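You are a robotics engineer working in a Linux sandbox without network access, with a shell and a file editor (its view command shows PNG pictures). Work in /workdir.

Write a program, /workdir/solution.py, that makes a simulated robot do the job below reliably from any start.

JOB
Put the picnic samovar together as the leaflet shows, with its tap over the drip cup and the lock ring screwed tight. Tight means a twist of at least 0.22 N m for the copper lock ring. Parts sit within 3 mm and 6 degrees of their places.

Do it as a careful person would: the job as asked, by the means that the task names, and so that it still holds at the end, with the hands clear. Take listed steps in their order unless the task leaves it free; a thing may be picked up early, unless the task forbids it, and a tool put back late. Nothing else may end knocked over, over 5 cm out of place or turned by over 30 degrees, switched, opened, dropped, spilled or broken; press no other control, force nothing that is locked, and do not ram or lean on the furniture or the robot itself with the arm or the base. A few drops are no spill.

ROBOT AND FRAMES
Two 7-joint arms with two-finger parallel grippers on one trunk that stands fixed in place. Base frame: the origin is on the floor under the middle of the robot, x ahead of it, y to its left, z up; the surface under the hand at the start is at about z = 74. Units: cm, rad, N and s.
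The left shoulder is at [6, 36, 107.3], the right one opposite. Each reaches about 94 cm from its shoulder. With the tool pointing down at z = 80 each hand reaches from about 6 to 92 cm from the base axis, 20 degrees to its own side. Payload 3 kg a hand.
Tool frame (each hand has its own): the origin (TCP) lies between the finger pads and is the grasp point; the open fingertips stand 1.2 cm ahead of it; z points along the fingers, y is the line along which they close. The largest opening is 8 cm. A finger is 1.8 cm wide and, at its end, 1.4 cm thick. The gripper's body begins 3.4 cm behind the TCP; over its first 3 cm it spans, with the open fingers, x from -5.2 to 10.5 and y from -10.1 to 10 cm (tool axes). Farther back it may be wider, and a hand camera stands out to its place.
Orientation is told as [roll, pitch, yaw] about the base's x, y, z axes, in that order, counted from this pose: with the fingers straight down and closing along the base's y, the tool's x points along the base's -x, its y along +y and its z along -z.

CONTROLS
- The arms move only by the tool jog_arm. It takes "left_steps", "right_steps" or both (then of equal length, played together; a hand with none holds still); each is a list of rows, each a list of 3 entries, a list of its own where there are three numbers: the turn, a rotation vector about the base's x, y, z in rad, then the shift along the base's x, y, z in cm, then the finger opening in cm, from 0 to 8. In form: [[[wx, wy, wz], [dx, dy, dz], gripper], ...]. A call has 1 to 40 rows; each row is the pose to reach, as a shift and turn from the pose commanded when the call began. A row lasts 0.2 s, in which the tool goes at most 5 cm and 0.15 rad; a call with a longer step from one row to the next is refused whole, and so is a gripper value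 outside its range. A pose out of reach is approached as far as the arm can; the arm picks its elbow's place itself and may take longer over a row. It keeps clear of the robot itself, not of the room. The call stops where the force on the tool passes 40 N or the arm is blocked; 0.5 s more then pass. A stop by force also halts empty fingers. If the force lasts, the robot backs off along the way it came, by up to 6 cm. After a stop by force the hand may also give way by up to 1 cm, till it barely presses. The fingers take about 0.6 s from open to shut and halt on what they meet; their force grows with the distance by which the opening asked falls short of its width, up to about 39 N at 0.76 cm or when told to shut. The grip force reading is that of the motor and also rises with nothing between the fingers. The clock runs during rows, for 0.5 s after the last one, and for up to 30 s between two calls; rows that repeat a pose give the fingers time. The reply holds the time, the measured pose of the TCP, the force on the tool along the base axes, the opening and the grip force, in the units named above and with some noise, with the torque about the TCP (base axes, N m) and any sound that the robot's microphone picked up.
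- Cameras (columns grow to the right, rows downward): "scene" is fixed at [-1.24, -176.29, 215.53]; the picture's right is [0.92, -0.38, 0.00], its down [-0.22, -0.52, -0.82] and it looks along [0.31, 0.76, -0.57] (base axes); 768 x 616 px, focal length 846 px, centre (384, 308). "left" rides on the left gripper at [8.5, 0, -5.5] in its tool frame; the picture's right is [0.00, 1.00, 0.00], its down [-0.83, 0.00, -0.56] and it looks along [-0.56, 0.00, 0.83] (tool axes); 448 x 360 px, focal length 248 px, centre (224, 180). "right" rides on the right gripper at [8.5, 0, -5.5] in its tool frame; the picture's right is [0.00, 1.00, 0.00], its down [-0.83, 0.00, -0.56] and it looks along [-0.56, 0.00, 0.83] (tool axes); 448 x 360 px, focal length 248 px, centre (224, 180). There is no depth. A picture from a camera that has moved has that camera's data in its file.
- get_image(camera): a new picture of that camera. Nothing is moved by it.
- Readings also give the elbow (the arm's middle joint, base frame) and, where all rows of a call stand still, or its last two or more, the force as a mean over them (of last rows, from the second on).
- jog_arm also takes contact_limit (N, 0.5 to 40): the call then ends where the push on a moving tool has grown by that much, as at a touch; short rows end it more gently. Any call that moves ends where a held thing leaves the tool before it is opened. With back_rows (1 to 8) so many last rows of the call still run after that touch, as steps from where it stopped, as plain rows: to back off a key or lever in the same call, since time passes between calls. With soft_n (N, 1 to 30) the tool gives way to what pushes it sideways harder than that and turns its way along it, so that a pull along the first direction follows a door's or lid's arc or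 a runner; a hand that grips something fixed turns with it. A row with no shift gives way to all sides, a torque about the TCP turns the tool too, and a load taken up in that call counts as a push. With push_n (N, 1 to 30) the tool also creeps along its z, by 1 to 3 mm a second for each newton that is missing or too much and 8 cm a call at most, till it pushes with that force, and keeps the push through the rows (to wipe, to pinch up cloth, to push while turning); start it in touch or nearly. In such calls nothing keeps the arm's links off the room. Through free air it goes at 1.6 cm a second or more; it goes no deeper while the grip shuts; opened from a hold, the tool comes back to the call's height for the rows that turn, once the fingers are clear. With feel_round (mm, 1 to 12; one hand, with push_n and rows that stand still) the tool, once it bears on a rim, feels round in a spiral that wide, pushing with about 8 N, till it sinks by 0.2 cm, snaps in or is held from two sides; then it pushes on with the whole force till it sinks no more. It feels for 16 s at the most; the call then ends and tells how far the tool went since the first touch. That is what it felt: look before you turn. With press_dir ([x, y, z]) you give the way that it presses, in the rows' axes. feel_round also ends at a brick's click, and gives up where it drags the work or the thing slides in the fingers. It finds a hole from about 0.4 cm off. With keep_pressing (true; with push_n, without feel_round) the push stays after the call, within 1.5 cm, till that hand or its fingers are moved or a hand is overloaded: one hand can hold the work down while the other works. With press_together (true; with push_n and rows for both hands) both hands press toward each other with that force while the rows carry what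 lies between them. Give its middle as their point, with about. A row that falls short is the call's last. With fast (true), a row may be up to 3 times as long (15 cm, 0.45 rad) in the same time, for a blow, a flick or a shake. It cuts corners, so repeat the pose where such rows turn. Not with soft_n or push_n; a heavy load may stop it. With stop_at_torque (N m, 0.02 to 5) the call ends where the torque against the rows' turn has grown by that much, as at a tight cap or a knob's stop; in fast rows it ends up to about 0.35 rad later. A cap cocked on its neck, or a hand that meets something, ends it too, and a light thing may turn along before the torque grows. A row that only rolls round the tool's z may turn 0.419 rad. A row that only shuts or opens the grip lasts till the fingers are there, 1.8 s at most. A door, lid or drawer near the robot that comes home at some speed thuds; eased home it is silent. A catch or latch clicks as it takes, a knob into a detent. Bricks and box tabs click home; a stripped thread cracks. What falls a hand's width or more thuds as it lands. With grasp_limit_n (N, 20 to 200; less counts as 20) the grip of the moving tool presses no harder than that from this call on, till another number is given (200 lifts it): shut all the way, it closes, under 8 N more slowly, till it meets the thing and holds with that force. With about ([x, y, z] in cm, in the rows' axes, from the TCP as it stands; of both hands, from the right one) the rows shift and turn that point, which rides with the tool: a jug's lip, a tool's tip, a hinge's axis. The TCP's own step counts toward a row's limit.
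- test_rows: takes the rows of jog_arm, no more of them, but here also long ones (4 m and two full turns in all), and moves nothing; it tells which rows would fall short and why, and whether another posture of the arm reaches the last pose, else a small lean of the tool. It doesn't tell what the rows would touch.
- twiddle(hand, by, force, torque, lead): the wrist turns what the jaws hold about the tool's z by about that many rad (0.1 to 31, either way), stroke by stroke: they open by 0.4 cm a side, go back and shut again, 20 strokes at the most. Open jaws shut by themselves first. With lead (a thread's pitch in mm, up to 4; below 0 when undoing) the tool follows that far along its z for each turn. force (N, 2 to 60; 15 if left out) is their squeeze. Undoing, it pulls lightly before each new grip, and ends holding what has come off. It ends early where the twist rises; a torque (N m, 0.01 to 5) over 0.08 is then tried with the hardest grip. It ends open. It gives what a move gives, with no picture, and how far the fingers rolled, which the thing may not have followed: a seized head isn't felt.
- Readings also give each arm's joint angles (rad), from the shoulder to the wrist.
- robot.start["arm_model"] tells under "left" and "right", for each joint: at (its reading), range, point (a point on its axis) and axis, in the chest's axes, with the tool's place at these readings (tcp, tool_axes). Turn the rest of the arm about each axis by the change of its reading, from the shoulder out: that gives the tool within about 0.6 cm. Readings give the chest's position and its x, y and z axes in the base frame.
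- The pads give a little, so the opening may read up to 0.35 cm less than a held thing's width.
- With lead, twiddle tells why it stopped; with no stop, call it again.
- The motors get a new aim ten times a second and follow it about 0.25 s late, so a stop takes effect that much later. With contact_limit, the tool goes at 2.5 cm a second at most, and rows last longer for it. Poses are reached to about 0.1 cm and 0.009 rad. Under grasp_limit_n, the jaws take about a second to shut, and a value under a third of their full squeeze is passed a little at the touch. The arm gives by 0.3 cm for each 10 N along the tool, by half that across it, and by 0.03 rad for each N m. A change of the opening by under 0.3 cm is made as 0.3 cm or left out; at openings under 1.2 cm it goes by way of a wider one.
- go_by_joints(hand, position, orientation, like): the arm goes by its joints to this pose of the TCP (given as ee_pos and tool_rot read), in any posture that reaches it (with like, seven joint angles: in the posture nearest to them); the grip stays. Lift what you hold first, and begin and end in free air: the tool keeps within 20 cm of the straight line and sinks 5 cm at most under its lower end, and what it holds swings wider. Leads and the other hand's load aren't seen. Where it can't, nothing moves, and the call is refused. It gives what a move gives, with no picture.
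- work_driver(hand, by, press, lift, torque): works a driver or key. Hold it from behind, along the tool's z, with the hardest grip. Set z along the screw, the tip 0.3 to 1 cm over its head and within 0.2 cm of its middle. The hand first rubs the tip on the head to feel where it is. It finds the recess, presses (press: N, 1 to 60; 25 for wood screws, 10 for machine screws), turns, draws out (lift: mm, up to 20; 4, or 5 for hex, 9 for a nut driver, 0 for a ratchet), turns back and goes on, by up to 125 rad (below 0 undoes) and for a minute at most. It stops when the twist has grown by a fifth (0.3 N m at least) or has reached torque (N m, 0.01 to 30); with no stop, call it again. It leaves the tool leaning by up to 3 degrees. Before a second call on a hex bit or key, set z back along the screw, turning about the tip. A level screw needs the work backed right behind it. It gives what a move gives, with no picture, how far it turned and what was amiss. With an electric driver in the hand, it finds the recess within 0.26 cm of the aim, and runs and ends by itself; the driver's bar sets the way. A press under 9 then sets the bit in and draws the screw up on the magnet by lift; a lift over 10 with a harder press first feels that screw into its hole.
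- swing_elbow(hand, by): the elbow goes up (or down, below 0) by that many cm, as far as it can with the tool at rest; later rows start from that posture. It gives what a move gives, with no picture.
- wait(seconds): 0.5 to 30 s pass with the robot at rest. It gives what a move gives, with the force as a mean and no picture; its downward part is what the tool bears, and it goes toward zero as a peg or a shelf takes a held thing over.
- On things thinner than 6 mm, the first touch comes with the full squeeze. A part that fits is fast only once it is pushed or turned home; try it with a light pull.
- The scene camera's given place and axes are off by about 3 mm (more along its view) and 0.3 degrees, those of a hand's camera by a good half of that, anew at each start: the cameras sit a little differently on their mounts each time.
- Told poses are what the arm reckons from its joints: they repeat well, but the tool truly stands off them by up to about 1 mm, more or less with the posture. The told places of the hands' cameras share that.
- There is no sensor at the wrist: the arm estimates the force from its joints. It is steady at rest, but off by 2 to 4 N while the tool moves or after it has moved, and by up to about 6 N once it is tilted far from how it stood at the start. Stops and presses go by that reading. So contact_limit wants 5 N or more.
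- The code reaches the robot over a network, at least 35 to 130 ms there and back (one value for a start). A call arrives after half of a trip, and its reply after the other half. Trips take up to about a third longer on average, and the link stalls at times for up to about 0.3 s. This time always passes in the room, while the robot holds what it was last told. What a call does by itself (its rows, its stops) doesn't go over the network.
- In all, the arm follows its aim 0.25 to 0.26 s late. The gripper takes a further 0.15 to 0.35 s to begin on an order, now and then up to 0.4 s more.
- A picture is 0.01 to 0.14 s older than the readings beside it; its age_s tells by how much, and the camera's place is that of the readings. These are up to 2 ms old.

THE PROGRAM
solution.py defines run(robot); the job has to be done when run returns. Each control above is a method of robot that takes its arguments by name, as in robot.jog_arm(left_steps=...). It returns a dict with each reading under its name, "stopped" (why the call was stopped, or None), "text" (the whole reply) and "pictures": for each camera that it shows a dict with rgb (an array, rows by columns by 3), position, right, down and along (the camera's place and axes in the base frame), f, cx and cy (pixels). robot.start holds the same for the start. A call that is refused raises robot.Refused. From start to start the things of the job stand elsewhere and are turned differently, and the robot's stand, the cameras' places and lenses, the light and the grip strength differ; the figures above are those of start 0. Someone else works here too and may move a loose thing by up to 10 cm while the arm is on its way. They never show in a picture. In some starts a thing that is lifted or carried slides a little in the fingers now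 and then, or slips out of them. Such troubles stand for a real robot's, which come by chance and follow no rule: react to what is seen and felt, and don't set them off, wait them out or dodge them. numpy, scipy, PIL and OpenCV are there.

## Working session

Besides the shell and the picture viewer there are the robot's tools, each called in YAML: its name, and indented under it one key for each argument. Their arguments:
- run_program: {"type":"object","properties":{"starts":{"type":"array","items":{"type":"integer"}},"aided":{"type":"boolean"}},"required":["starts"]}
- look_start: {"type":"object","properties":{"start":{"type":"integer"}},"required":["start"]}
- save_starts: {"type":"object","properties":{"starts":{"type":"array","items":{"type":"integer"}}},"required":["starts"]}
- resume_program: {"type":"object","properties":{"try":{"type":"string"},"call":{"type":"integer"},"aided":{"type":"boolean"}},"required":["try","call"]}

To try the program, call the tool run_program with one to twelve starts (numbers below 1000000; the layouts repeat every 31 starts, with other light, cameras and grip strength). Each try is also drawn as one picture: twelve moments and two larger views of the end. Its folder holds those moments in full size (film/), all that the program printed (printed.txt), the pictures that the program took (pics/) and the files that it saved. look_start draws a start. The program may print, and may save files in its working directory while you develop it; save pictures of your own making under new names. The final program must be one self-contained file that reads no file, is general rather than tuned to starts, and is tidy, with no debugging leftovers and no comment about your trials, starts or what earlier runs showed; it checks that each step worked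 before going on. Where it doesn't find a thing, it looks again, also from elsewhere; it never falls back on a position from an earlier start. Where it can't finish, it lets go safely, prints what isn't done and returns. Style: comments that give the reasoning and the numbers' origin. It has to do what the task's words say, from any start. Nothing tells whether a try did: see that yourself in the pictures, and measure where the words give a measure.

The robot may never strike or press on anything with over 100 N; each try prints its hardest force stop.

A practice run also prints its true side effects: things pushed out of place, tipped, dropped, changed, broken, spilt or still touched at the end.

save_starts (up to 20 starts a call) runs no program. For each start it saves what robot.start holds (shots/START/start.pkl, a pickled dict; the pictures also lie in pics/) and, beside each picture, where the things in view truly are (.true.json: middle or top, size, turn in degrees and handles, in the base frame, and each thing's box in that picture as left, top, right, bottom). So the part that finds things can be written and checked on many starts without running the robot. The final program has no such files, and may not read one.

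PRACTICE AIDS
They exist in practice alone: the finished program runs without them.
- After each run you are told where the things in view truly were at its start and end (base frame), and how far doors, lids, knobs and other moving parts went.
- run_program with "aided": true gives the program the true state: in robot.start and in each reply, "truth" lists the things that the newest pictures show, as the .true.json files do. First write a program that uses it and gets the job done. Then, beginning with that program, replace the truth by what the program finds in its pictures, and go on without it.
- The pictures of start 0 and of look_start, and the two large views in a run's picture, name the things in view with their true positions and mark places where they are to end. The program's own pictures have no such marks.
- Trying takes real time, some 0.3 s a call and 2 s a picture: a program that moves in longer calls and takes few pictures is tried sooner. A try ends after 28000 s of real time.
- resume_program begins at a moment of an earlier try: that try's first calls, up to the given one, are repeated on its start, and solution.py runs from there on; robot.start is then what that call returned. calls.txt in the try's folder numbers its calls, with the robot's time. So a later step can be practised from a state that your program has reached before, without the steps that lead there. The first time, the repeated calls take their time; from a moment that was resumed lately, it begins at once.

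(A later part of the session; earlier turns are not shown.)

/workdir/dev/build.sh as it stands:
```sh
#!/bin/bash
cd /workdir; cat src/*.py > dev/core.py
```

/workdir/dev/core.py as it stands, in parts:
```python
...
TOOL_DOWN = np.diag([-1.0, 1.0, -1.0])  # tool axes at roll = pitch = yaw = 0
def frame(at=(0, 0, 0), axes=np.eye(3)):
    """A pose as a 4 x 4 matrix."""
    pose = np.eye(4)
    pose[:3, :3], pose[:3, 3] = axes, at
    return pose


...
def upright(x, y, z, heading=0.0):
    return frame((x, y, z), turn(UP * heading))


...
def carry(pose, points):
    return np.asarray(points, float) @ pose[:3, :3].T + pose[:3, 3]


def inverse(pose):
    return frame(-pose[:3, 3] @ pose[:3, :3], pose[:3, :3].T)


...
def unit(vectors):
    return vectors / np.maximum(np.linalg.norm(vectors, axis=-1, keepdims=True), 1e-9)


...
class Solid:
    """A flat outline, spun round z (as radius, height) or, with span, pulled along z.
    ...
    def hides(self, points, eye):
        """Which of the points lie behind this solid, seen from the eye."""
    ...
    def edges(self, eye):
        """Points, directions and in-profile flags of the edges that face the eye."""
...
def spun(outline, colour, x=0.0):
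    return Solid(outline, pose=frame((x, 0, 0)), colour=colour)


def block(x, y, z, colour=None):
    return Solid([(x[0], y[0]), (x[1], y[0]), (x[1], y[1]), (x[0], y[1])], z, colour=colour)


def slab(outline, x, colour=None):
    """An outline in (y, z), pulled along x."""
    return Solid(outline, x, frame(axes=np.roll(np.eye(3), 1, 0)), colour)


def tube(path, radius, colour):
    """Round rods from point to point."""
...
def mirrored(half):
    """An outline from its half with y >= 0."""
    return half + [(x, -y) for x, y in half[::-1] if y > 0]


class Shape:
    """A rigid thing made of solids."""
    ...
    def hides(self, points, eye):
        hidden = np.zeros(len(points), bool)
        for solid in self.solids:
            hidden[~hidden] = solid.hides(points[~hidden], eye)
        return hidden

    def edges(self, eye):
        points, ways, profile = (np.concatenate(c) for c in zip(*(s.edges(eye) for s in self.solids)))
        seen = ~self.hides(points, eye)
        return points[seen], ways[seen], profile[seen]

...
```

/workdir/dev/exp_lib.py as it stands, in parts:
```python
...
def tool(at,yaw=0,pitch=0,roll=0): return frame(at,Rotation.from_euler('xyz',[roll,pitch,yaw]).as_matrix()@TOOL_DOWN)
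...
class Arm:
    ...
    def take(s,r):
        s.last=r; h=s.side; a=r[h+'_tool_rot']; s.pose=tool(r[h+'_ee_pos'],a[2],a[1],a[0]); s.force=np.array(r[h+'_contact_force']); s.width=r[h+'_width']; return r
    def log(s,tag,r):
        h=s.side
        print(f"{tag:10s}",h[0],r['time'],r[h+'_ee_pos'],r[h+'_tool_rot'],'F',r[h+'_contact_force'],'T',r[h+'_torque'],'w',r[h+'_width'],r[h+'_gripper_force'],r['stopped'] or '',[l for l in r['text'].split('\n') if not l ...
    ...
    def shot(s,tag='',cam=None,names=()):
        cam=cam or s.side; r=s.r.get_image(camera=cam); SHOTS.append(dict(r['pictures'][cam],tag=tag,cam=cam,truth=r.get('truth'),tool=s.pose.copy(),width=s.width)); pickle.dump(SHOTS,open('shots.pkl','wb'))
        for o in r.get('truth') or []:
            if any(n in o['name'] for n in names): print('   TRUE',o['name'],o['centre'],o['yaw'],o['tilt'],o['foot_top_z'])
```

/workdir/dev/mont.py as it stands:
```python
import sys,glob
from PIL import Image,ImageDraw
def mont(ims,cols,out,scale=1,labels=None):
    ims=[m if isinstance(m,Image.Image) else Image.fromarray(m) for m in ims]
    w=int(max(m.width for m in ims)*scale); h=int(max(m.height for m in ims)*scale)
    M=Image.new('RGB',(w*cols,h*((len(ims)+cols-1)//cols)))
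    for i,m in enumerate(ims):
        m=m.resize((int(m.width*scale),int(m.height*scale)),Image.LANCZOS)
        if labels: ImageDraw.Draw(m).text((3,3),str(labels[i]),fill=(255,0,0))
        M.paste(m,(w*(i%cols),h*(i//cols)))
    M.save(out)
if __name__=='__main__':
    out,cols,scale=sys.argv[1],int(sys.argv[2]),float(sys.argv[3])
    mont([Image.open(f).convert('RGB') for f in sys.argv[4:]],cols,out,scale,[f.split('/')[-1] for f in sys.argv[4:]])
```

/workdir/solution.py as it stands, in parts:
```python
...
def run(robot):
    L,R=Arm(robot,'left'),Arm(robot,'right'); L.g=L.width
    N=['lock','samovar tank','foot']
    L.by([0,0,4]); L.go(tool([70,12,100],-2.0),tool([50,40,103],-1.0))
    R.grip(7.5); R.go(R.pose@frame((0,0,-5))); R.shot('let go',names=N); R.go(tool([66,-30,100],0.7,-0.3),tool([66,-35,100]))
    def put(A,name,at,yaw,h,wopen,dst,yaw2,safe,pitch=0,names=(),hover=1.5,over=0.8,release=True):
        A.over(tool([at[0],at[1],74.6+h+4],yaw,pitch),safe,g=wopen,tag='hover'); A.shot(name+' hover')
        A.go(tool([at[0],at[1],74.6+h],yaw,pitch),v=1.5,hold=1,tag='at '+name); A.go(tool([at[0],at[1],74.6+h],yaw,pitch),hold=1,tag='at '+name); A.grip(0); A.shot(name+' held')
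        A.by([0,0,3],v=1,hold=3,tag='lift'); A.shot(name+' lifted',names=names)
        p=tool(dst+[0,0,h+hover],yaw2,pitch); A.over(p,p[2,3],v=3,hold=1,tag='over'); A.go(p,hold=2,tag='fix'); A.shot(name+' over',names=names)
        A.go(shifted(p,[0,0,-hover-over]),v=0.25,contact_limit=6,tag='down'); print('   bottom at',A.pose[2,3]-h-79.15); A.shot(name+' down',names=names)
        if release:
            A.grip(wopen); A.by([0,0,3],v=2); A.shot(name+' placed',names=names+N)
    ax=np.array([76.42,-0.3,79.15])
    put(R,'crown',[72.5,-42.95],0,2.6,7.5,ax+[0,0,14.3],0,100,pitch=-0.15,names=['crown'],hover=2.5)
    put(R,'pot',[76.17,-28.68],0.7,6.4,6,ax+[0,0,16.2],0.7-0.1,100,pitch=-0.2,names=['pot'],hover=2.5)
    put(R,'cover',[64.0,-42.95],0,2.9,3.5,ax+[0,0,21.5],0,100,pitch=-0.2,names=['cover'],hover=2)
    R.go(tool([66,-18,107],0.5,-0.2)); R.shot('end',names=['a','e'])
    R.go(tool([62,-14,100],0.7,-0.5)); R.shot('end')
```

View /workdir/dev/a.png

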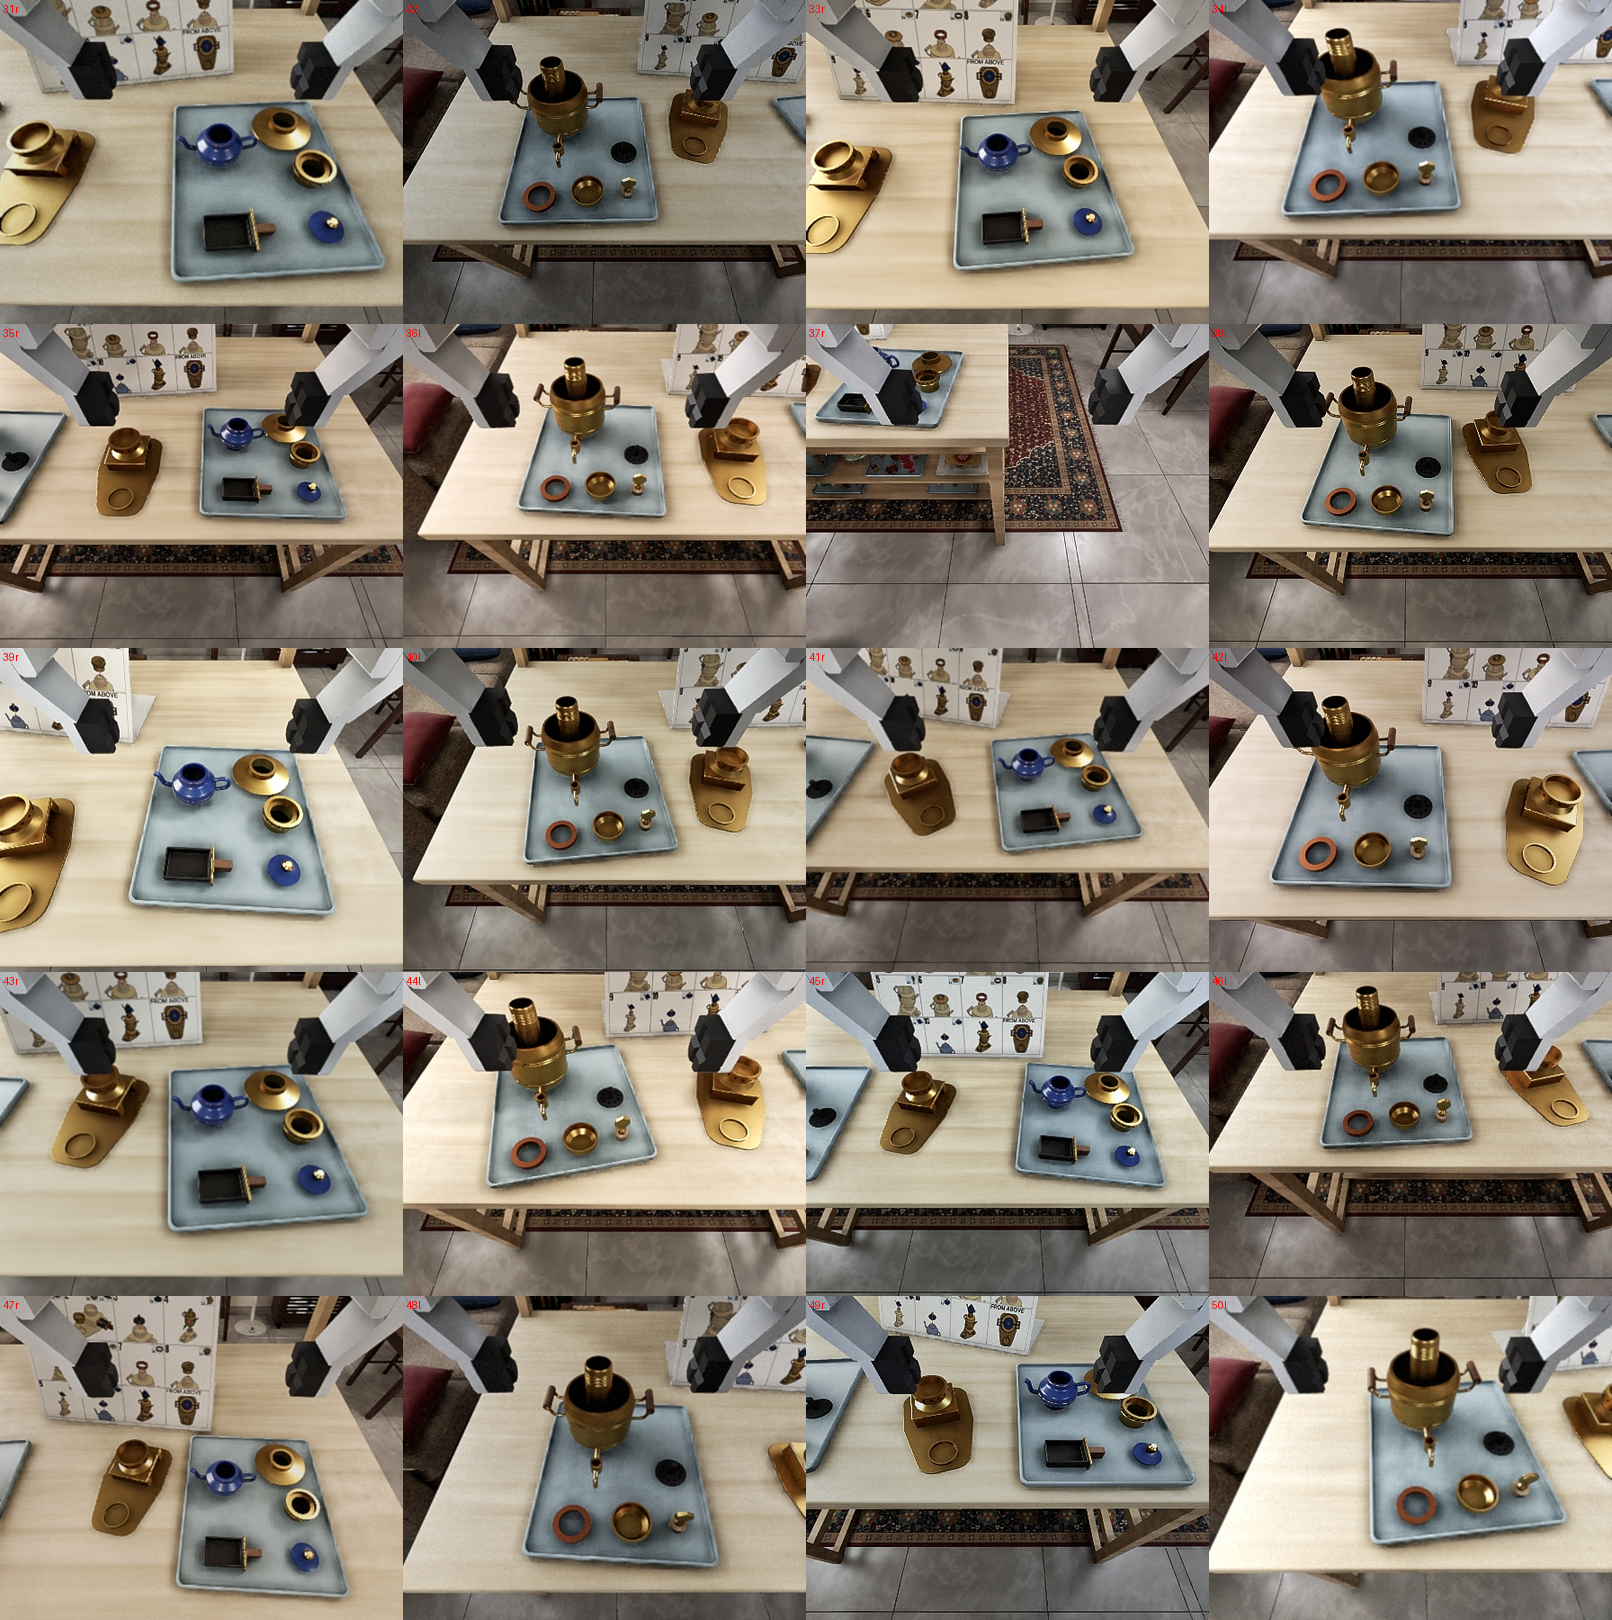

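```bash
cd /workdir && cat dev/fitdims.py | head -60; cat > dev/t.py <<'EOF'
import sys; sys.path.append('dev')
import pickle,numpy as np,cv2,json
from mont import mont
S=pickle.load(open('runs/005_start0/shots.pkl','rb')); print([(i,s['tag'],s['cam'],s.get('width')) for i,s in enumerate(S)][60:])
a=pickle.load(open('shots/35/start.pkl','rb'))['pictures']['right']['rgb']
b=pickle.load(open('shots/39/start.pkl','rb'))['pictures']['right']['rgb']
g=lambda im:(255*(im/255.)**0.55).astype('u1')
mont([g(a[235:360,0:150]),g(a[235:360,298:448]),g(b[235:360,0:150]),g(b[235:360,298:448])],2,'dev/a.png',5)
EOF
python3 dev/t.py
```

```text
"""bundle adjustment of model dimensions on the exploration views (development only)"""
import sys,pickle,time; sys.path.append('dev')
from core import *
from mont import mont
np.set_printoptions(suppress=True,precision=3,linewidth=200)
S=pickle.load(open('runs/005_start0/shots.pkl','rb'))
try: CAL,POSE=pickle.load(open('dev/fit.pkl','rb'))
except Exception:
    CAL=pickle.load(open('dev/cal005.pkl','rb'))
    d=np.radians
    def P(c,yaw,off,z): T=upright(c[0],c[1],z,d(yaw+90)); return T@frame(off)
    POSE=dict(foot=P((72.1,0),-93,(4.05,0,0),74),drawer=P((63.3,-31),-87,(0,-1.85,0),74.6),tank=P((77.9,32.2),-91,(2.85,0,0),74.6),grate=P((73.6,19.8),-91,(0,0,0),74.6),
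      lid=P((82.3,-40.5),-87,(0,0,0),74.6),key=P((64.6,20),-91,(0,0,0),74.6),cup=P((64.2,27),-91,(0,0,0),74.6),crown=P((72.4,-43),-87,(0,0,0),74.6),cover=P((63.9,-43),-87,(0,0,0),74.6),
      pot=P((76.1,-28.6),-87,(0,-0.3,0),74.6),ring=P((64.1,35.5),-91,(0,0,0),74.6))
def camT(s):
    x=CAL[s['cam']][:6]+s.get('dv',0); return frame(s['position'],np.c_[s['right'],s['down'],s['along']])@frame(x[:3],turn(x[3:6]))
def proj(T,X):
    c=carry(inverse(T),X); return c[:,:2]/c[:,2:]*248+[223.5,179.5],c[:,2]
def overlay(i,name,k=4,pad=12,size=None):
    s=S[i]; T=camT(s); eye=carry(inverse(POSE[name]),T[:3,3])
    p,w,pr=SHAPES[name].edges(eye); uv,_=proj(T,carry(POSE[name],p))
    lo=np.maximum(uv.min(0)-pad,0).astype(int); hi=np.minimum(uv.max(0)+pad,[448,360]).astype(int)
    if size: k=min(size[0]/(hi-lo)[0],size[1]/(hi-lo)[1])
    im=cv2.resize(s['rgb'][lo[1]:hi[1],lo[0]:hi[0]],None,fx=k,fy=k,interpolation=cv2.INTER_CUBIC); im=(255*(im/255.)**0.75).astype(np.uint8)
    for q,f in zip((uv-lo+0.5)*k-0.5,pr): cv2.circle(im,(int(round(q[0])),int(round(q[1]))),1,(255,0,0) if f else (0,255,0),-1)
    return im[::-1,::-1].copy()
if __name__=='__main__':
    L=eval(sys.argv[1]); t=time.time()
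    mont([overlay(i,n,size=(480,400)) for i,n in L],4,'dev/a.png'); print(time.time()-t)
[(60, 'tap', 'left', None), (61, 'tap', 'left', None), (62, 'hand', 'left', None), (63, 'hand', 'left', None), (64, 'hand', 'left', None), (65, 'hand', 'left', None), (66, 'hand', 'right', None)]
```

View /workdir/dev/a.png

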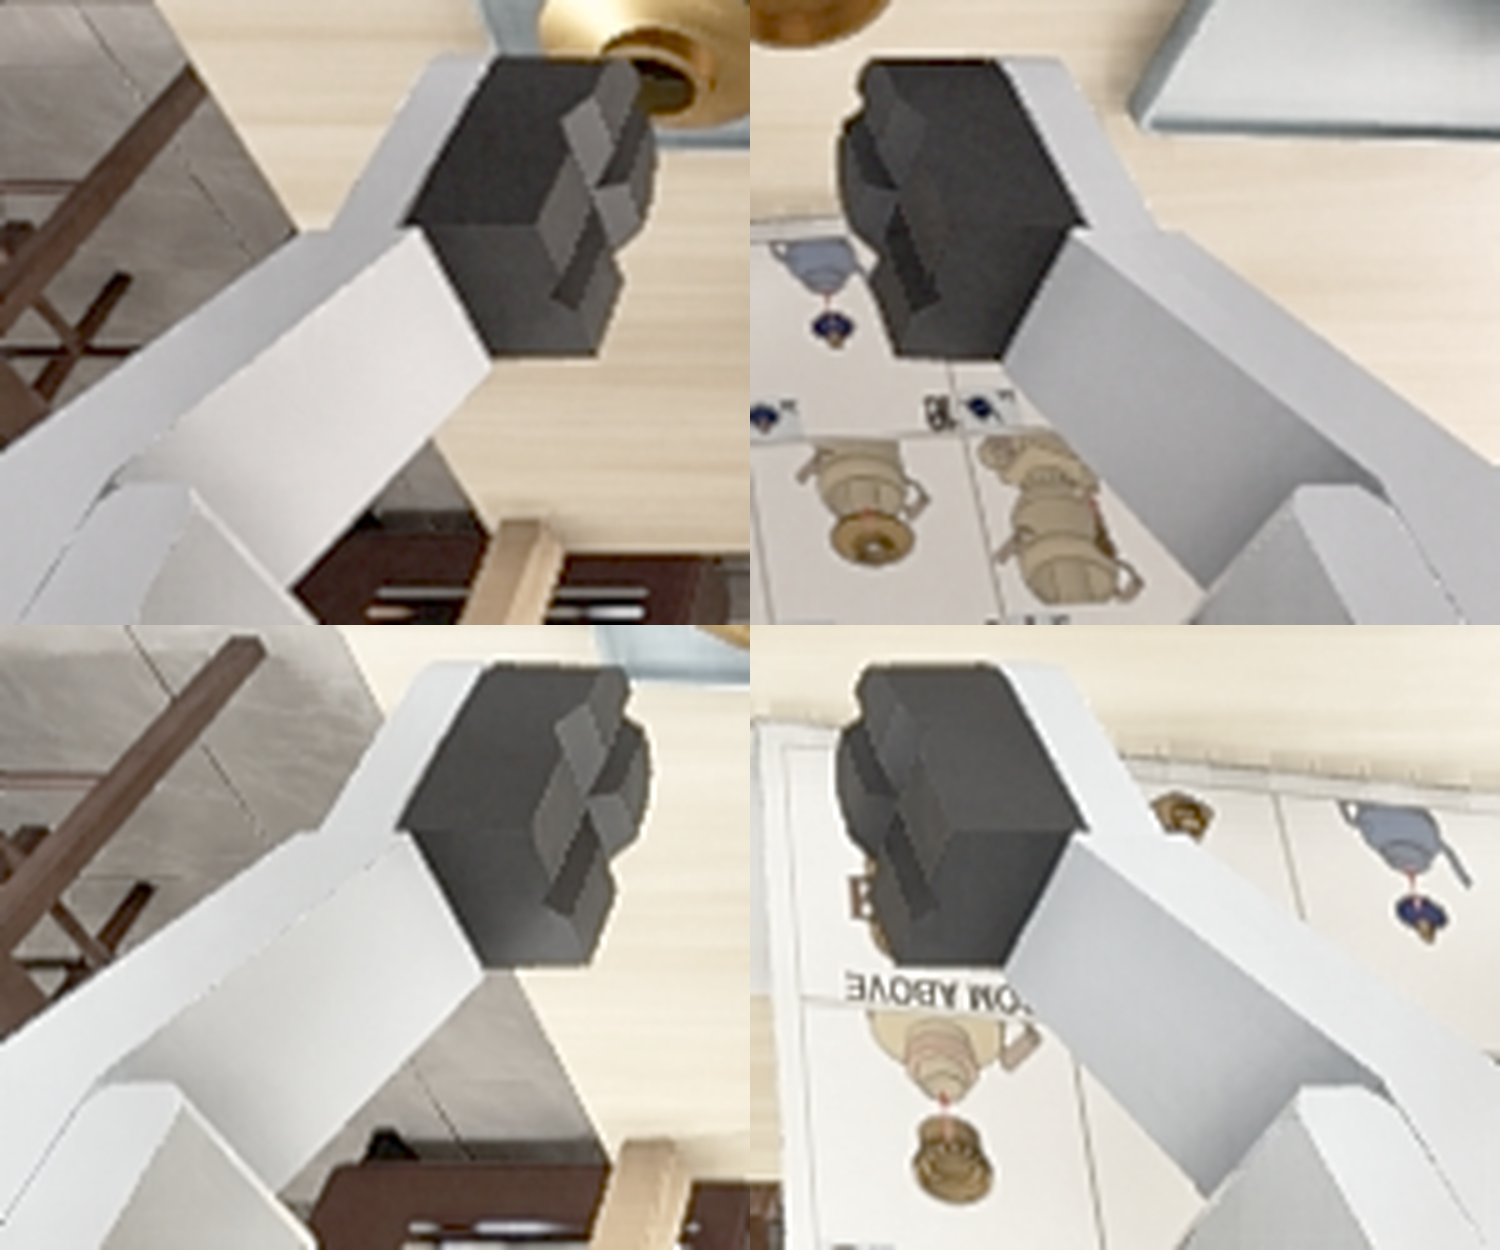

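```bash
cd /workdir && cat > src/c_parts.py <<'EOF'
# ---------------------------------------------------------------- the parts
# Sizes were measured in close pictures. Each part's origin is on its axis, at its underside;
# x points away from the tap, and y to the side of the pot's spout.

BRASS, COPPER, IRON, CHINA, WOOD, ENAMEL = range(6)

SHAPES = {
    "foot": Shape(
        Solid(mirrored([(6.06, 3.88), (5.76, 4.85), (5.24, 5.7), (4.42, 6.19), (3.44, 6.48), (-4.0, 6.46),
                        (-12.49, 4.48), (-13.41, 4.03), (-14.19, 3.13), (-14.47, 2.03)]), (0, 0.35), colour=BRASS),
        spun([(2.27, 0.35), (2.49, 0.35), (2.49, 0.75), (2.27, 0.75)], BRASS, x=-11.0),
        block((-4.05, -2.45), (-3.95, 3.95), (0.35, 2.3), BRASS),
        block((2.45, 4.05), (-3.95, 3.95), (0.35, 2.3), BRASS),
        block((-4.1, 4.1), (-4.0, 4.0), (2.3, 2.73), BRASS),
        spun([(0, 2.73), (3.39, 2.73), (3.39, 2.97), (2.34, 3.62), (3.1, 4.6), (3.2, 6.0), (2.74, 6.0), (2.76, 4.6),
              (0, 4.6)], BRASS)),
    "cup": Shape(
        spun([(0, 0), (1.95, 0), (2.03, 0.74), (2.77, 1.26), (2.85, 2.6), (2.58, 2.6), (2.51, 1.31), (1.79, 0.59),
              (0, 0.59)], BRASS)),
    "drawer": Shape(
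        block((-2.12, -1.9), (0, 6.55), (0, 1.73), IRON), block((1.9, 2.12), (0, 6.55), (0, 1.73), IRON),
        block((-2.12, 2.12), (6.33, 6.55), (0, 1.73), IRON), block((-2.12, 2.12), (0, 6.55), (0, 0.25), IRON),
        block((-2.67, 2.67), (-0.26, 0), (0.03, 1.95), BRASS), block((-0.58, 0.58), (-2.78, -0.26), (0.14, 1.9), WOOD)),
    "grate": Shape(
        spun([(0, 0), (2.6, 0), (2.6, 0.5), (0.56, 0.5), (0.56, 2.65), (0.42, 2.8), (0, 2.8)], IRON)),
    "tank": Shape(
        spun([(0, 0), (2.58, 0), (2.62, 0.7), (4.73, 2.56), (5.31, 3.56), (5.43, 7.05), (5.61, 9.63), (5.05, 11.2),
              (4.61, 11.2), (4.61, 4.0), (1.9, 3.0), (1.9, 15.8), (1.55, 15.8), (1.55, 3.0), (0, 3.0)], BRASS),
        spun([(0, 2.2), (0.98, 2.2), (0.98, 4.6), (0.65, 4.6), (0.58, 2.6), (0, 2.6)], BRASS, x=-8.51),
        *tube([(-5.0, 0, 3.39), (-7.6, 0, 3.39)], 0.5, BRASS),
        *tube([(-9.4, 0, 3.39), (-10.5, 0, 3.39), (-11.0, 0, 2.9), (-11.0, 0, 1.55)], 0.36, BRASS),
        *(rod for y in (-1, 1) for rod in tube([(-2.37, 7.8 * y, 9.62), (2.37, 7.8 * y, 9.62)], 0.63, WOOD)),
        *(rod for y in (-1, 1) for x in (-2.0, 2.0)
          for rod in tube([(x, 5.2 * y, 7.9), (x, 6.9 * y, 8.1), (x, 7.7 * y, 9.3)], 0.25, BRASS))),
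    "key": Shape(
        spun([(0, 0), (0.5, 0), (0.5, 2.0), (0.74, 2.07), (0.41, 2.61), (0, 2.61)], BRASS),
        slab([(0.51, 2.57), (1.26, 3.58), (1.11, 4.57), (0, 5.18), (-1.11, 4.57), (-1.26, 3.58), (-0.51, 2.57)],
             (-0.24, 0.24), BRASS)),
    "lid": Shape(
        spun([(1.95, 0), (4.5, 0), (4.5, 0.5), (5.2, 0.5), (5.2, 0.77), (2.5, 1.48), (2.5, 2.6), (1.95, 2.6)], BRASS)),
    "ring": Shape(
        spun([(1.94, 0), (2.77, 0), (2.77, 1.2), (1.94, 1.2)], COPPER)),
    "crown": Shape(
        spun([(2.0, 0), (2.33, 0), (2.29, 1.74), (2.88, 2.21), (2.9, 3.1), (2.43, 3.1), (2.2, 2.2), (1.73, 2.2),
              (1.75, 1.37), (2.0, 1.37)], BRASS)),
    "pot": Shape(
        spun([(0, 0), (2.08, 0), (2.13, 1.02), (3.37, 1.93), (3.69, 3.01), (3.47, 3.99), (2.22, 5.1), (2.2, 5.87),
              (1.82, 5.87), (1.82, 2.0), (0, 2.0)], CHINA),
        *tube([(0, 3.5, 2.63), (0, 4.95, 3.1), (0, 5.5, 4.7), (0, 6.25, 5.55)], 0.41, CHINA),
        *tube([(0, -3.1, 4.43), (0, -4.8, 4.82), (0, -5.68, 4.17), (0, -5.35, 2.75), (0, -3.5, 2.1)], 0.34, CHINA)),
    "cover": Shape(
        spun([(0, 0), (1.66, 0), (1.7, 0.6), (2.2, 0.6), (2.25, 0.89), (0.55, 1.5), (0, 1.5)], CHINA),
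        spun([(0, 1.5), (0.5, 1.5), (0.67, 1.75), (0.68, 2.68), (0.4, 3.0), (0, 3.0)], BRASS)),
}
TRAY = Shape(
    block((-15.2, 15.2), (-13.2, 13.2), (0, 0.6), ENAMEL),
    *(block(sorted((14.9 * x, 15.5 * x)), (-13.5, 13.5), (0, 1.3), ENAMEL) for x in (-1, 1)),
    *(block((-15.5, 15.5), sorted((12.9 * y, 13.5 * y)), (0, 1.3), ENAMEL) for y in (-1, 1)))

# The hand in the tool's frame, from the task's figures and from the other hand's pictures.
FINGER = Shape(slab([(0, 1.2), (1.4, 1.2), (1.4, -0.35), (2.6, -2.1), (2.6, -3.4), (1.3, -3.4), (1.6, -2.1),
                     (0.75, -0.6), (0, -0.6)], (-0.9, 0.9)))
PALM = Shape(
    block((-2.1, 2.1), (-10.3, 10.3), (-11.0, -3.4)), block((-5.2, -2.1), (-1.4, 1.4), (-8.0, -4.5)),
    block((7.9, 10.6), (-1.3, 1.3), (-8.1, -5.1)), block((2.1, 7.9), (-1.0, 1.0), (-10.0, -7.0)),
    spun([(0, -27.0), (6.0, -27.0), (4.4, -10.5), (0, -10.5)], None))


def fingers(tool, opening):
    """Both fingers, as (shape, pose)."""
    return [(FINGER, tool @ upright(0, 0, 0, half) @ frame((0, opening / 2, 0))) for half in (0, np.pi)]


EOF
cat > src/d_sight.py <<'EOF'
# ---------------------------------------------------------------- sight

class View:
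    """A picture of a hand's camera, made ready for matching outlines in it."""
    CONTRAST = 8.0  # grey levels a pixel at which an edge counts half; grain stays under 3

    def __init__(self, picture, tool, opening, mount=np.zeros(3)):
        axes = Rotation.from_matrix(np.c_[picture["right"], picture["down"], picture["along"]]).as_matrix()
        self.pose = frame(picture["position"] + tool[:3, :3] @ mount, axes)
        self.eye, self.tool, self.f = self.pose[:3, 3], tool, picture["f"]
        self.centre = np.array([picture["cx"], picture["cy"]]) - 0.5  # pixel indices name a pixel's middle
        self.fingers, self.opening = fingers(tool, opening), opening
        self.rgb = cv2.GaussianBlur(np.asarray(picture["rgb"], np.float32), (0, 0), 0.7)
        self.size = np.array(self.rgb.shape[1::-1])
        self.gx, self.gy = (cv2.Sobel(self.rgb, cv2.CV_32F, *order) / 8 for order in ((1, 0), (0, 1)))
        self.fields = {}

    def project(self, points):
        """Pixels of the points, and whether they lie in the picture."""
        local = (points - self.eye) @ self.pose[:3, :3]
        pixels = local[..., :2] / np.maximum(local[..., 2:], 1e-3) * self.f + self.centre
        return pixels, (local[..., 2] > 3) & (pixels > 3).all(-1) & (pixels < self.size - 4).all(-1)

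    def across(self, points, ways):
        """For edge points: their normals in the picture, how far they move along these for a cm
        along each base axis, and how little their edge is foreshortened."""
        local, ways = (points - self.eye) @ self.pose[:3, :3], ways @ self.pose[:3, :3]
        ray = local[:, :2] / local[:, 2:]
        along = ways[:, :2] - ray * ways[:, 2:]
        normals = unit(along)[:, ::-1] * [1, -1]
        slopes = self.f * np.c_[normals, -(normals * ray).sum(1)] / local[:, 2:]
        return normals, slopes @ self.pose[:3, :3].T, np.minimum(np.linalg.norm(along, axis=1), 1)

    def sample(self, image, pixels):
        index = np.clip(np.rint(pixels), 0, self.size - 1).astype(int)
        return image[index[..., 1], index[..., 0]]

    def field(self, blur):
        """The picture's edges as complex numbers of twice their normal's angle, spread by blur pixels.

        An outline that lies on its edges scores 1 in it, and clutter cancels out."""
        if 0 not in self.fields:
            gx, gy = self.gx, self.gy
            twice = (gx * gx - gy * gy).sum(2) + 2j * (gx * gy).sum(2)
            strength, angle = np.abs(twice), np.angle(twice) / 2
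            u, v = np.meshgrid(*(np.arange(n, dtype=np.float32) for n in self.size))
            beside = [cv2.remap(strength, u + side * np.cos(angle), v + side * np.sin(angle), cv2.INTER_LINEAR)
                      for side in (-1, 1)]
            self.fields[0] = (strength >= np.maximum(*beside)) * twice / (strength + self.CONTRAST ** 2)
        if blur not in self.fields:
            wide = 2.5 * blur * gaussian_filter(self.fields[0], blur)  # 2.5 = sqrt(2 pi) restores a line's height
            self.fields[blur] = wide / np.maximum(np.abs(wide), 1)
        return self.fields[blur]

    def nearest_edges(self, pixels, normals, reach):
        """How many pixels along each normal the likeliest edge lies, and how clear it is (0 to 1)."""
        steps = np.arange(-reach - 0.5, reach + 0.75, 0.5)
        line = np.float32(pixels[:, None] + steps[:, None] * normals[:, None])
        gx, gy = (cv2.remap(g, line[..., 0], line[..., 1], cv2.INTER_CUBIC) for g in (self.gx, self.gy))
        nx, ny = normals[:, None, :1], normals[:, None, 1:]
        over, along = np.linalg.norm(gx * nx + gy * ny, axis=2), np.linalg.norm(gy * nx - gx * ny, axis=2)
        middle = over[:, 1:-1]
        peak = (middle >= over[:, :-2]) & (middle > over[:, 2:]) & (middle > 2 * along[:, 1:-1])
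        merit = peak * np.sqrt(middle) * np.exp(-(steps[1:-1] / reach) ** 2)
        best = merit.argmax(1) + 1
        before, top, after = (over[np.arange(len(best)), best + k] for k in (-1, 0, 1))
        offsets = steps[best] + 0.25 * (before - after) / np.minimum(before - 2 * top + after, -1e-6)
        found = merit.max(1) > 0
        return np.where(found, offsets, 0), found * top ** 2 / (top ** 2 + self.CONTRAST ** 2)

    def unhidden(self, points, others):
        """Which points are in the picture and behind neither a finger nor one of the other things."""
        seen = self.project(points)[1]
        for shape, pose in [*self.fingers, *others]:
            if seen.any():
                back = inverse(pose)
                seen[seen] = ~shape.hides(carry(back, points[seen]), carry(back, self.eye))
        return seen

    @functools.cached_property
    def colours(self):
        """For each material, how much each pixel looks like it (0 to 1)."""
        # The fingers are grey, so they show the light's and the camera's colour cast.
        spots = [(0.9, side * (self.opening / 2 + 1.1 + 0.7 * max(0, -0.4 - z)), z)
                 for side in (-1, 1) for z in np.linspace(-1.5, 1, 12)]
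        grey = np.median(np.log(self.sample(self.rgb, self.project(carry(self.tool, spots))[0]) + 8), 0)
        r, g, b = np.moveaxis(np.log(self.rgb + 8) - grey + grey.mean(), 2, 0)
        light = np.maximum(np.maximum(r, g), b) - np.percentile(g, 75)

        def rise(value, low, high):
            return np.clip((value - low) / (high - low), 0, 1)

        dark = rise(light, -1.2, -1.6)
        warm, red = rise(r - b, 0.45, 0.75), rise(r - g, 0.38, 0.55)
        return np.stack([
            np.maximum(warm * (1 - 0.6 * red), 0.5 * dark), warm * red,
            dark * rise(np.abs(r - b), 0.6, 0.3), np.maximum(rise(b - g, 0.15, 0.4), 0.3 * dark),
            rise(r - b, 0.3, 0.5) * rise(r - g, 0.1, 0.25), rise(b - r, -0.1, 0.03) * (1 - dark)])


EOF
cat > src/a_head.py <<'EOF'
"""Assembles the picnic samovar (draft header)."""
import functools
import itertools

import cv2
import numpy as np
from scipy.ndimage import gaussian_filter
from scipy.spatial.transform import Rotation

EOF
sh dev/build.sh; cat > dev/data.py <<'EOF'
import sys; sys.path.append('dev')
import pickle,numpy as np,cv2,json,glob,time
from core import *
from mont import mont
np.set_printoptions(suppress=True,precision=2,linewidth=200)
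STARTS=list(range(20))+list(range(31,51))
NAMES={'samovar foot':'foot','ash drawer':'drawer','samovar tank':'tank','iron grate':'grate','samovar ring lid':'lid','tap key':'key','brass drip cup':'cup','samovar crown':'crown','blue china cover':'cover','blue china pot':'pot','copper lock ring':'ring','samovar tank tray':'trayL','china teapot tray':'trayR'}
OFF={'foot':(4.18,0),'drawer':(0,-1.87),'tank':(2.87,0),'pot':(0,-0.2)}
def true_pose(o):
    n=NAMES[o['name']]; T=upright(o['centre'][0],o['centre'][1],o['foot_top_z'][0],np.radians(o['yaw']+90)); return T@frame((*OFF.get(n,(0,0)),0))
def load(k):
    s=pickle.load(open(f'shots/{k}/start.pkl','rb')); tr={}
    for f in glob.glob(f'shots/{k}/pics/*.true.json'):
        d=json.load(open(f))
        for o in (d if isinstance(d,list) else d.get('things',d.get('truth',[]))):
            if o['name'] in NAMES: tr[NAMES[o['name']]]=true_pose(o)
    return s,tr
def tool_of(s,h): return frame(s[h+'_ee_pos'],Rotation.from_euler('xyz',s[h+'_tool_rot']).as_matrix()@TOOL_DOWN)
def view(s,h,mount=np.zeros(3)):
    v=View(s['pictures'][h],tool_of(s,h),s[h+'_width'],mount); v.raw=s['pictures'][h]['rgb']; return v
def overlay(v,things,k=3,pad=12,size=None,crop=True,others=()):
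    uv=[];fl=[]
    for sh,pose in things:
        p,w,pr=sh.edges(carry(inverse(pose),v.eye)); X=carry(pose,p); ok=v.unhidden(X,[t for t in [*things,*others] if t[1] is not pose]); uv.append(v.project(X)[0][ok]); fl.append(pr[ok])
    uv=np.concatenate(uv); fl=np.concatenate(fl)
    lo,hi=np.array([0,0]),v.size
    if crop and len(uv): lo=np.maximum(uv.min(0)-pad,0).astype(int); hi=np.minimum(uv.max(0)+pad,v.size).astype(int)
    if size: k=min(size[0]/(hi-lo)[0],size[1]/(hi-lo)[1])
    im=cv2.resize(v.raw[lo[1]:hi[1],lo[0]:hi[0]],None,fx=k,fy=k,interpolation=cv2.INTER_CUBIC); im=(255*(im/255.)**0.75).astype(np.uint8)
    for q,f in zip((uv-lo+0.5)*k-0.5,fl): cv2.circle(im,(int(round(q[0])),int(round(q[1]))),1 if k>2.5 else 0,(255,0,0) if f else (0,255,0),-1)
    return im[::-1,::-1].copy()
EOF
cat > dev/t.py <<'EOF'
from data import *
ims=[];lab=[]
pal=np.array([(255,200,0),(255,0,0),(90,90,90),(0,0,255),(0,0,0),(0,110,110)])
for k in STARTS:
    s,tr=load(k)
    h='left' if k%2 else 'right'
    v=view(s,h); c=v.colours.copy(); c[4]=0
    im=(pal[c.argmax(0)]*c.max(0)[...,None]).astype('u1')
    ims.append(im[::-1,::-1].copy()); lab.append(f'{k}{h[0]}')
mont(ims,7,'dev/a.png',0.6,lab)
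EOF
python3 dev/t.py
```

```text
(no output)
```

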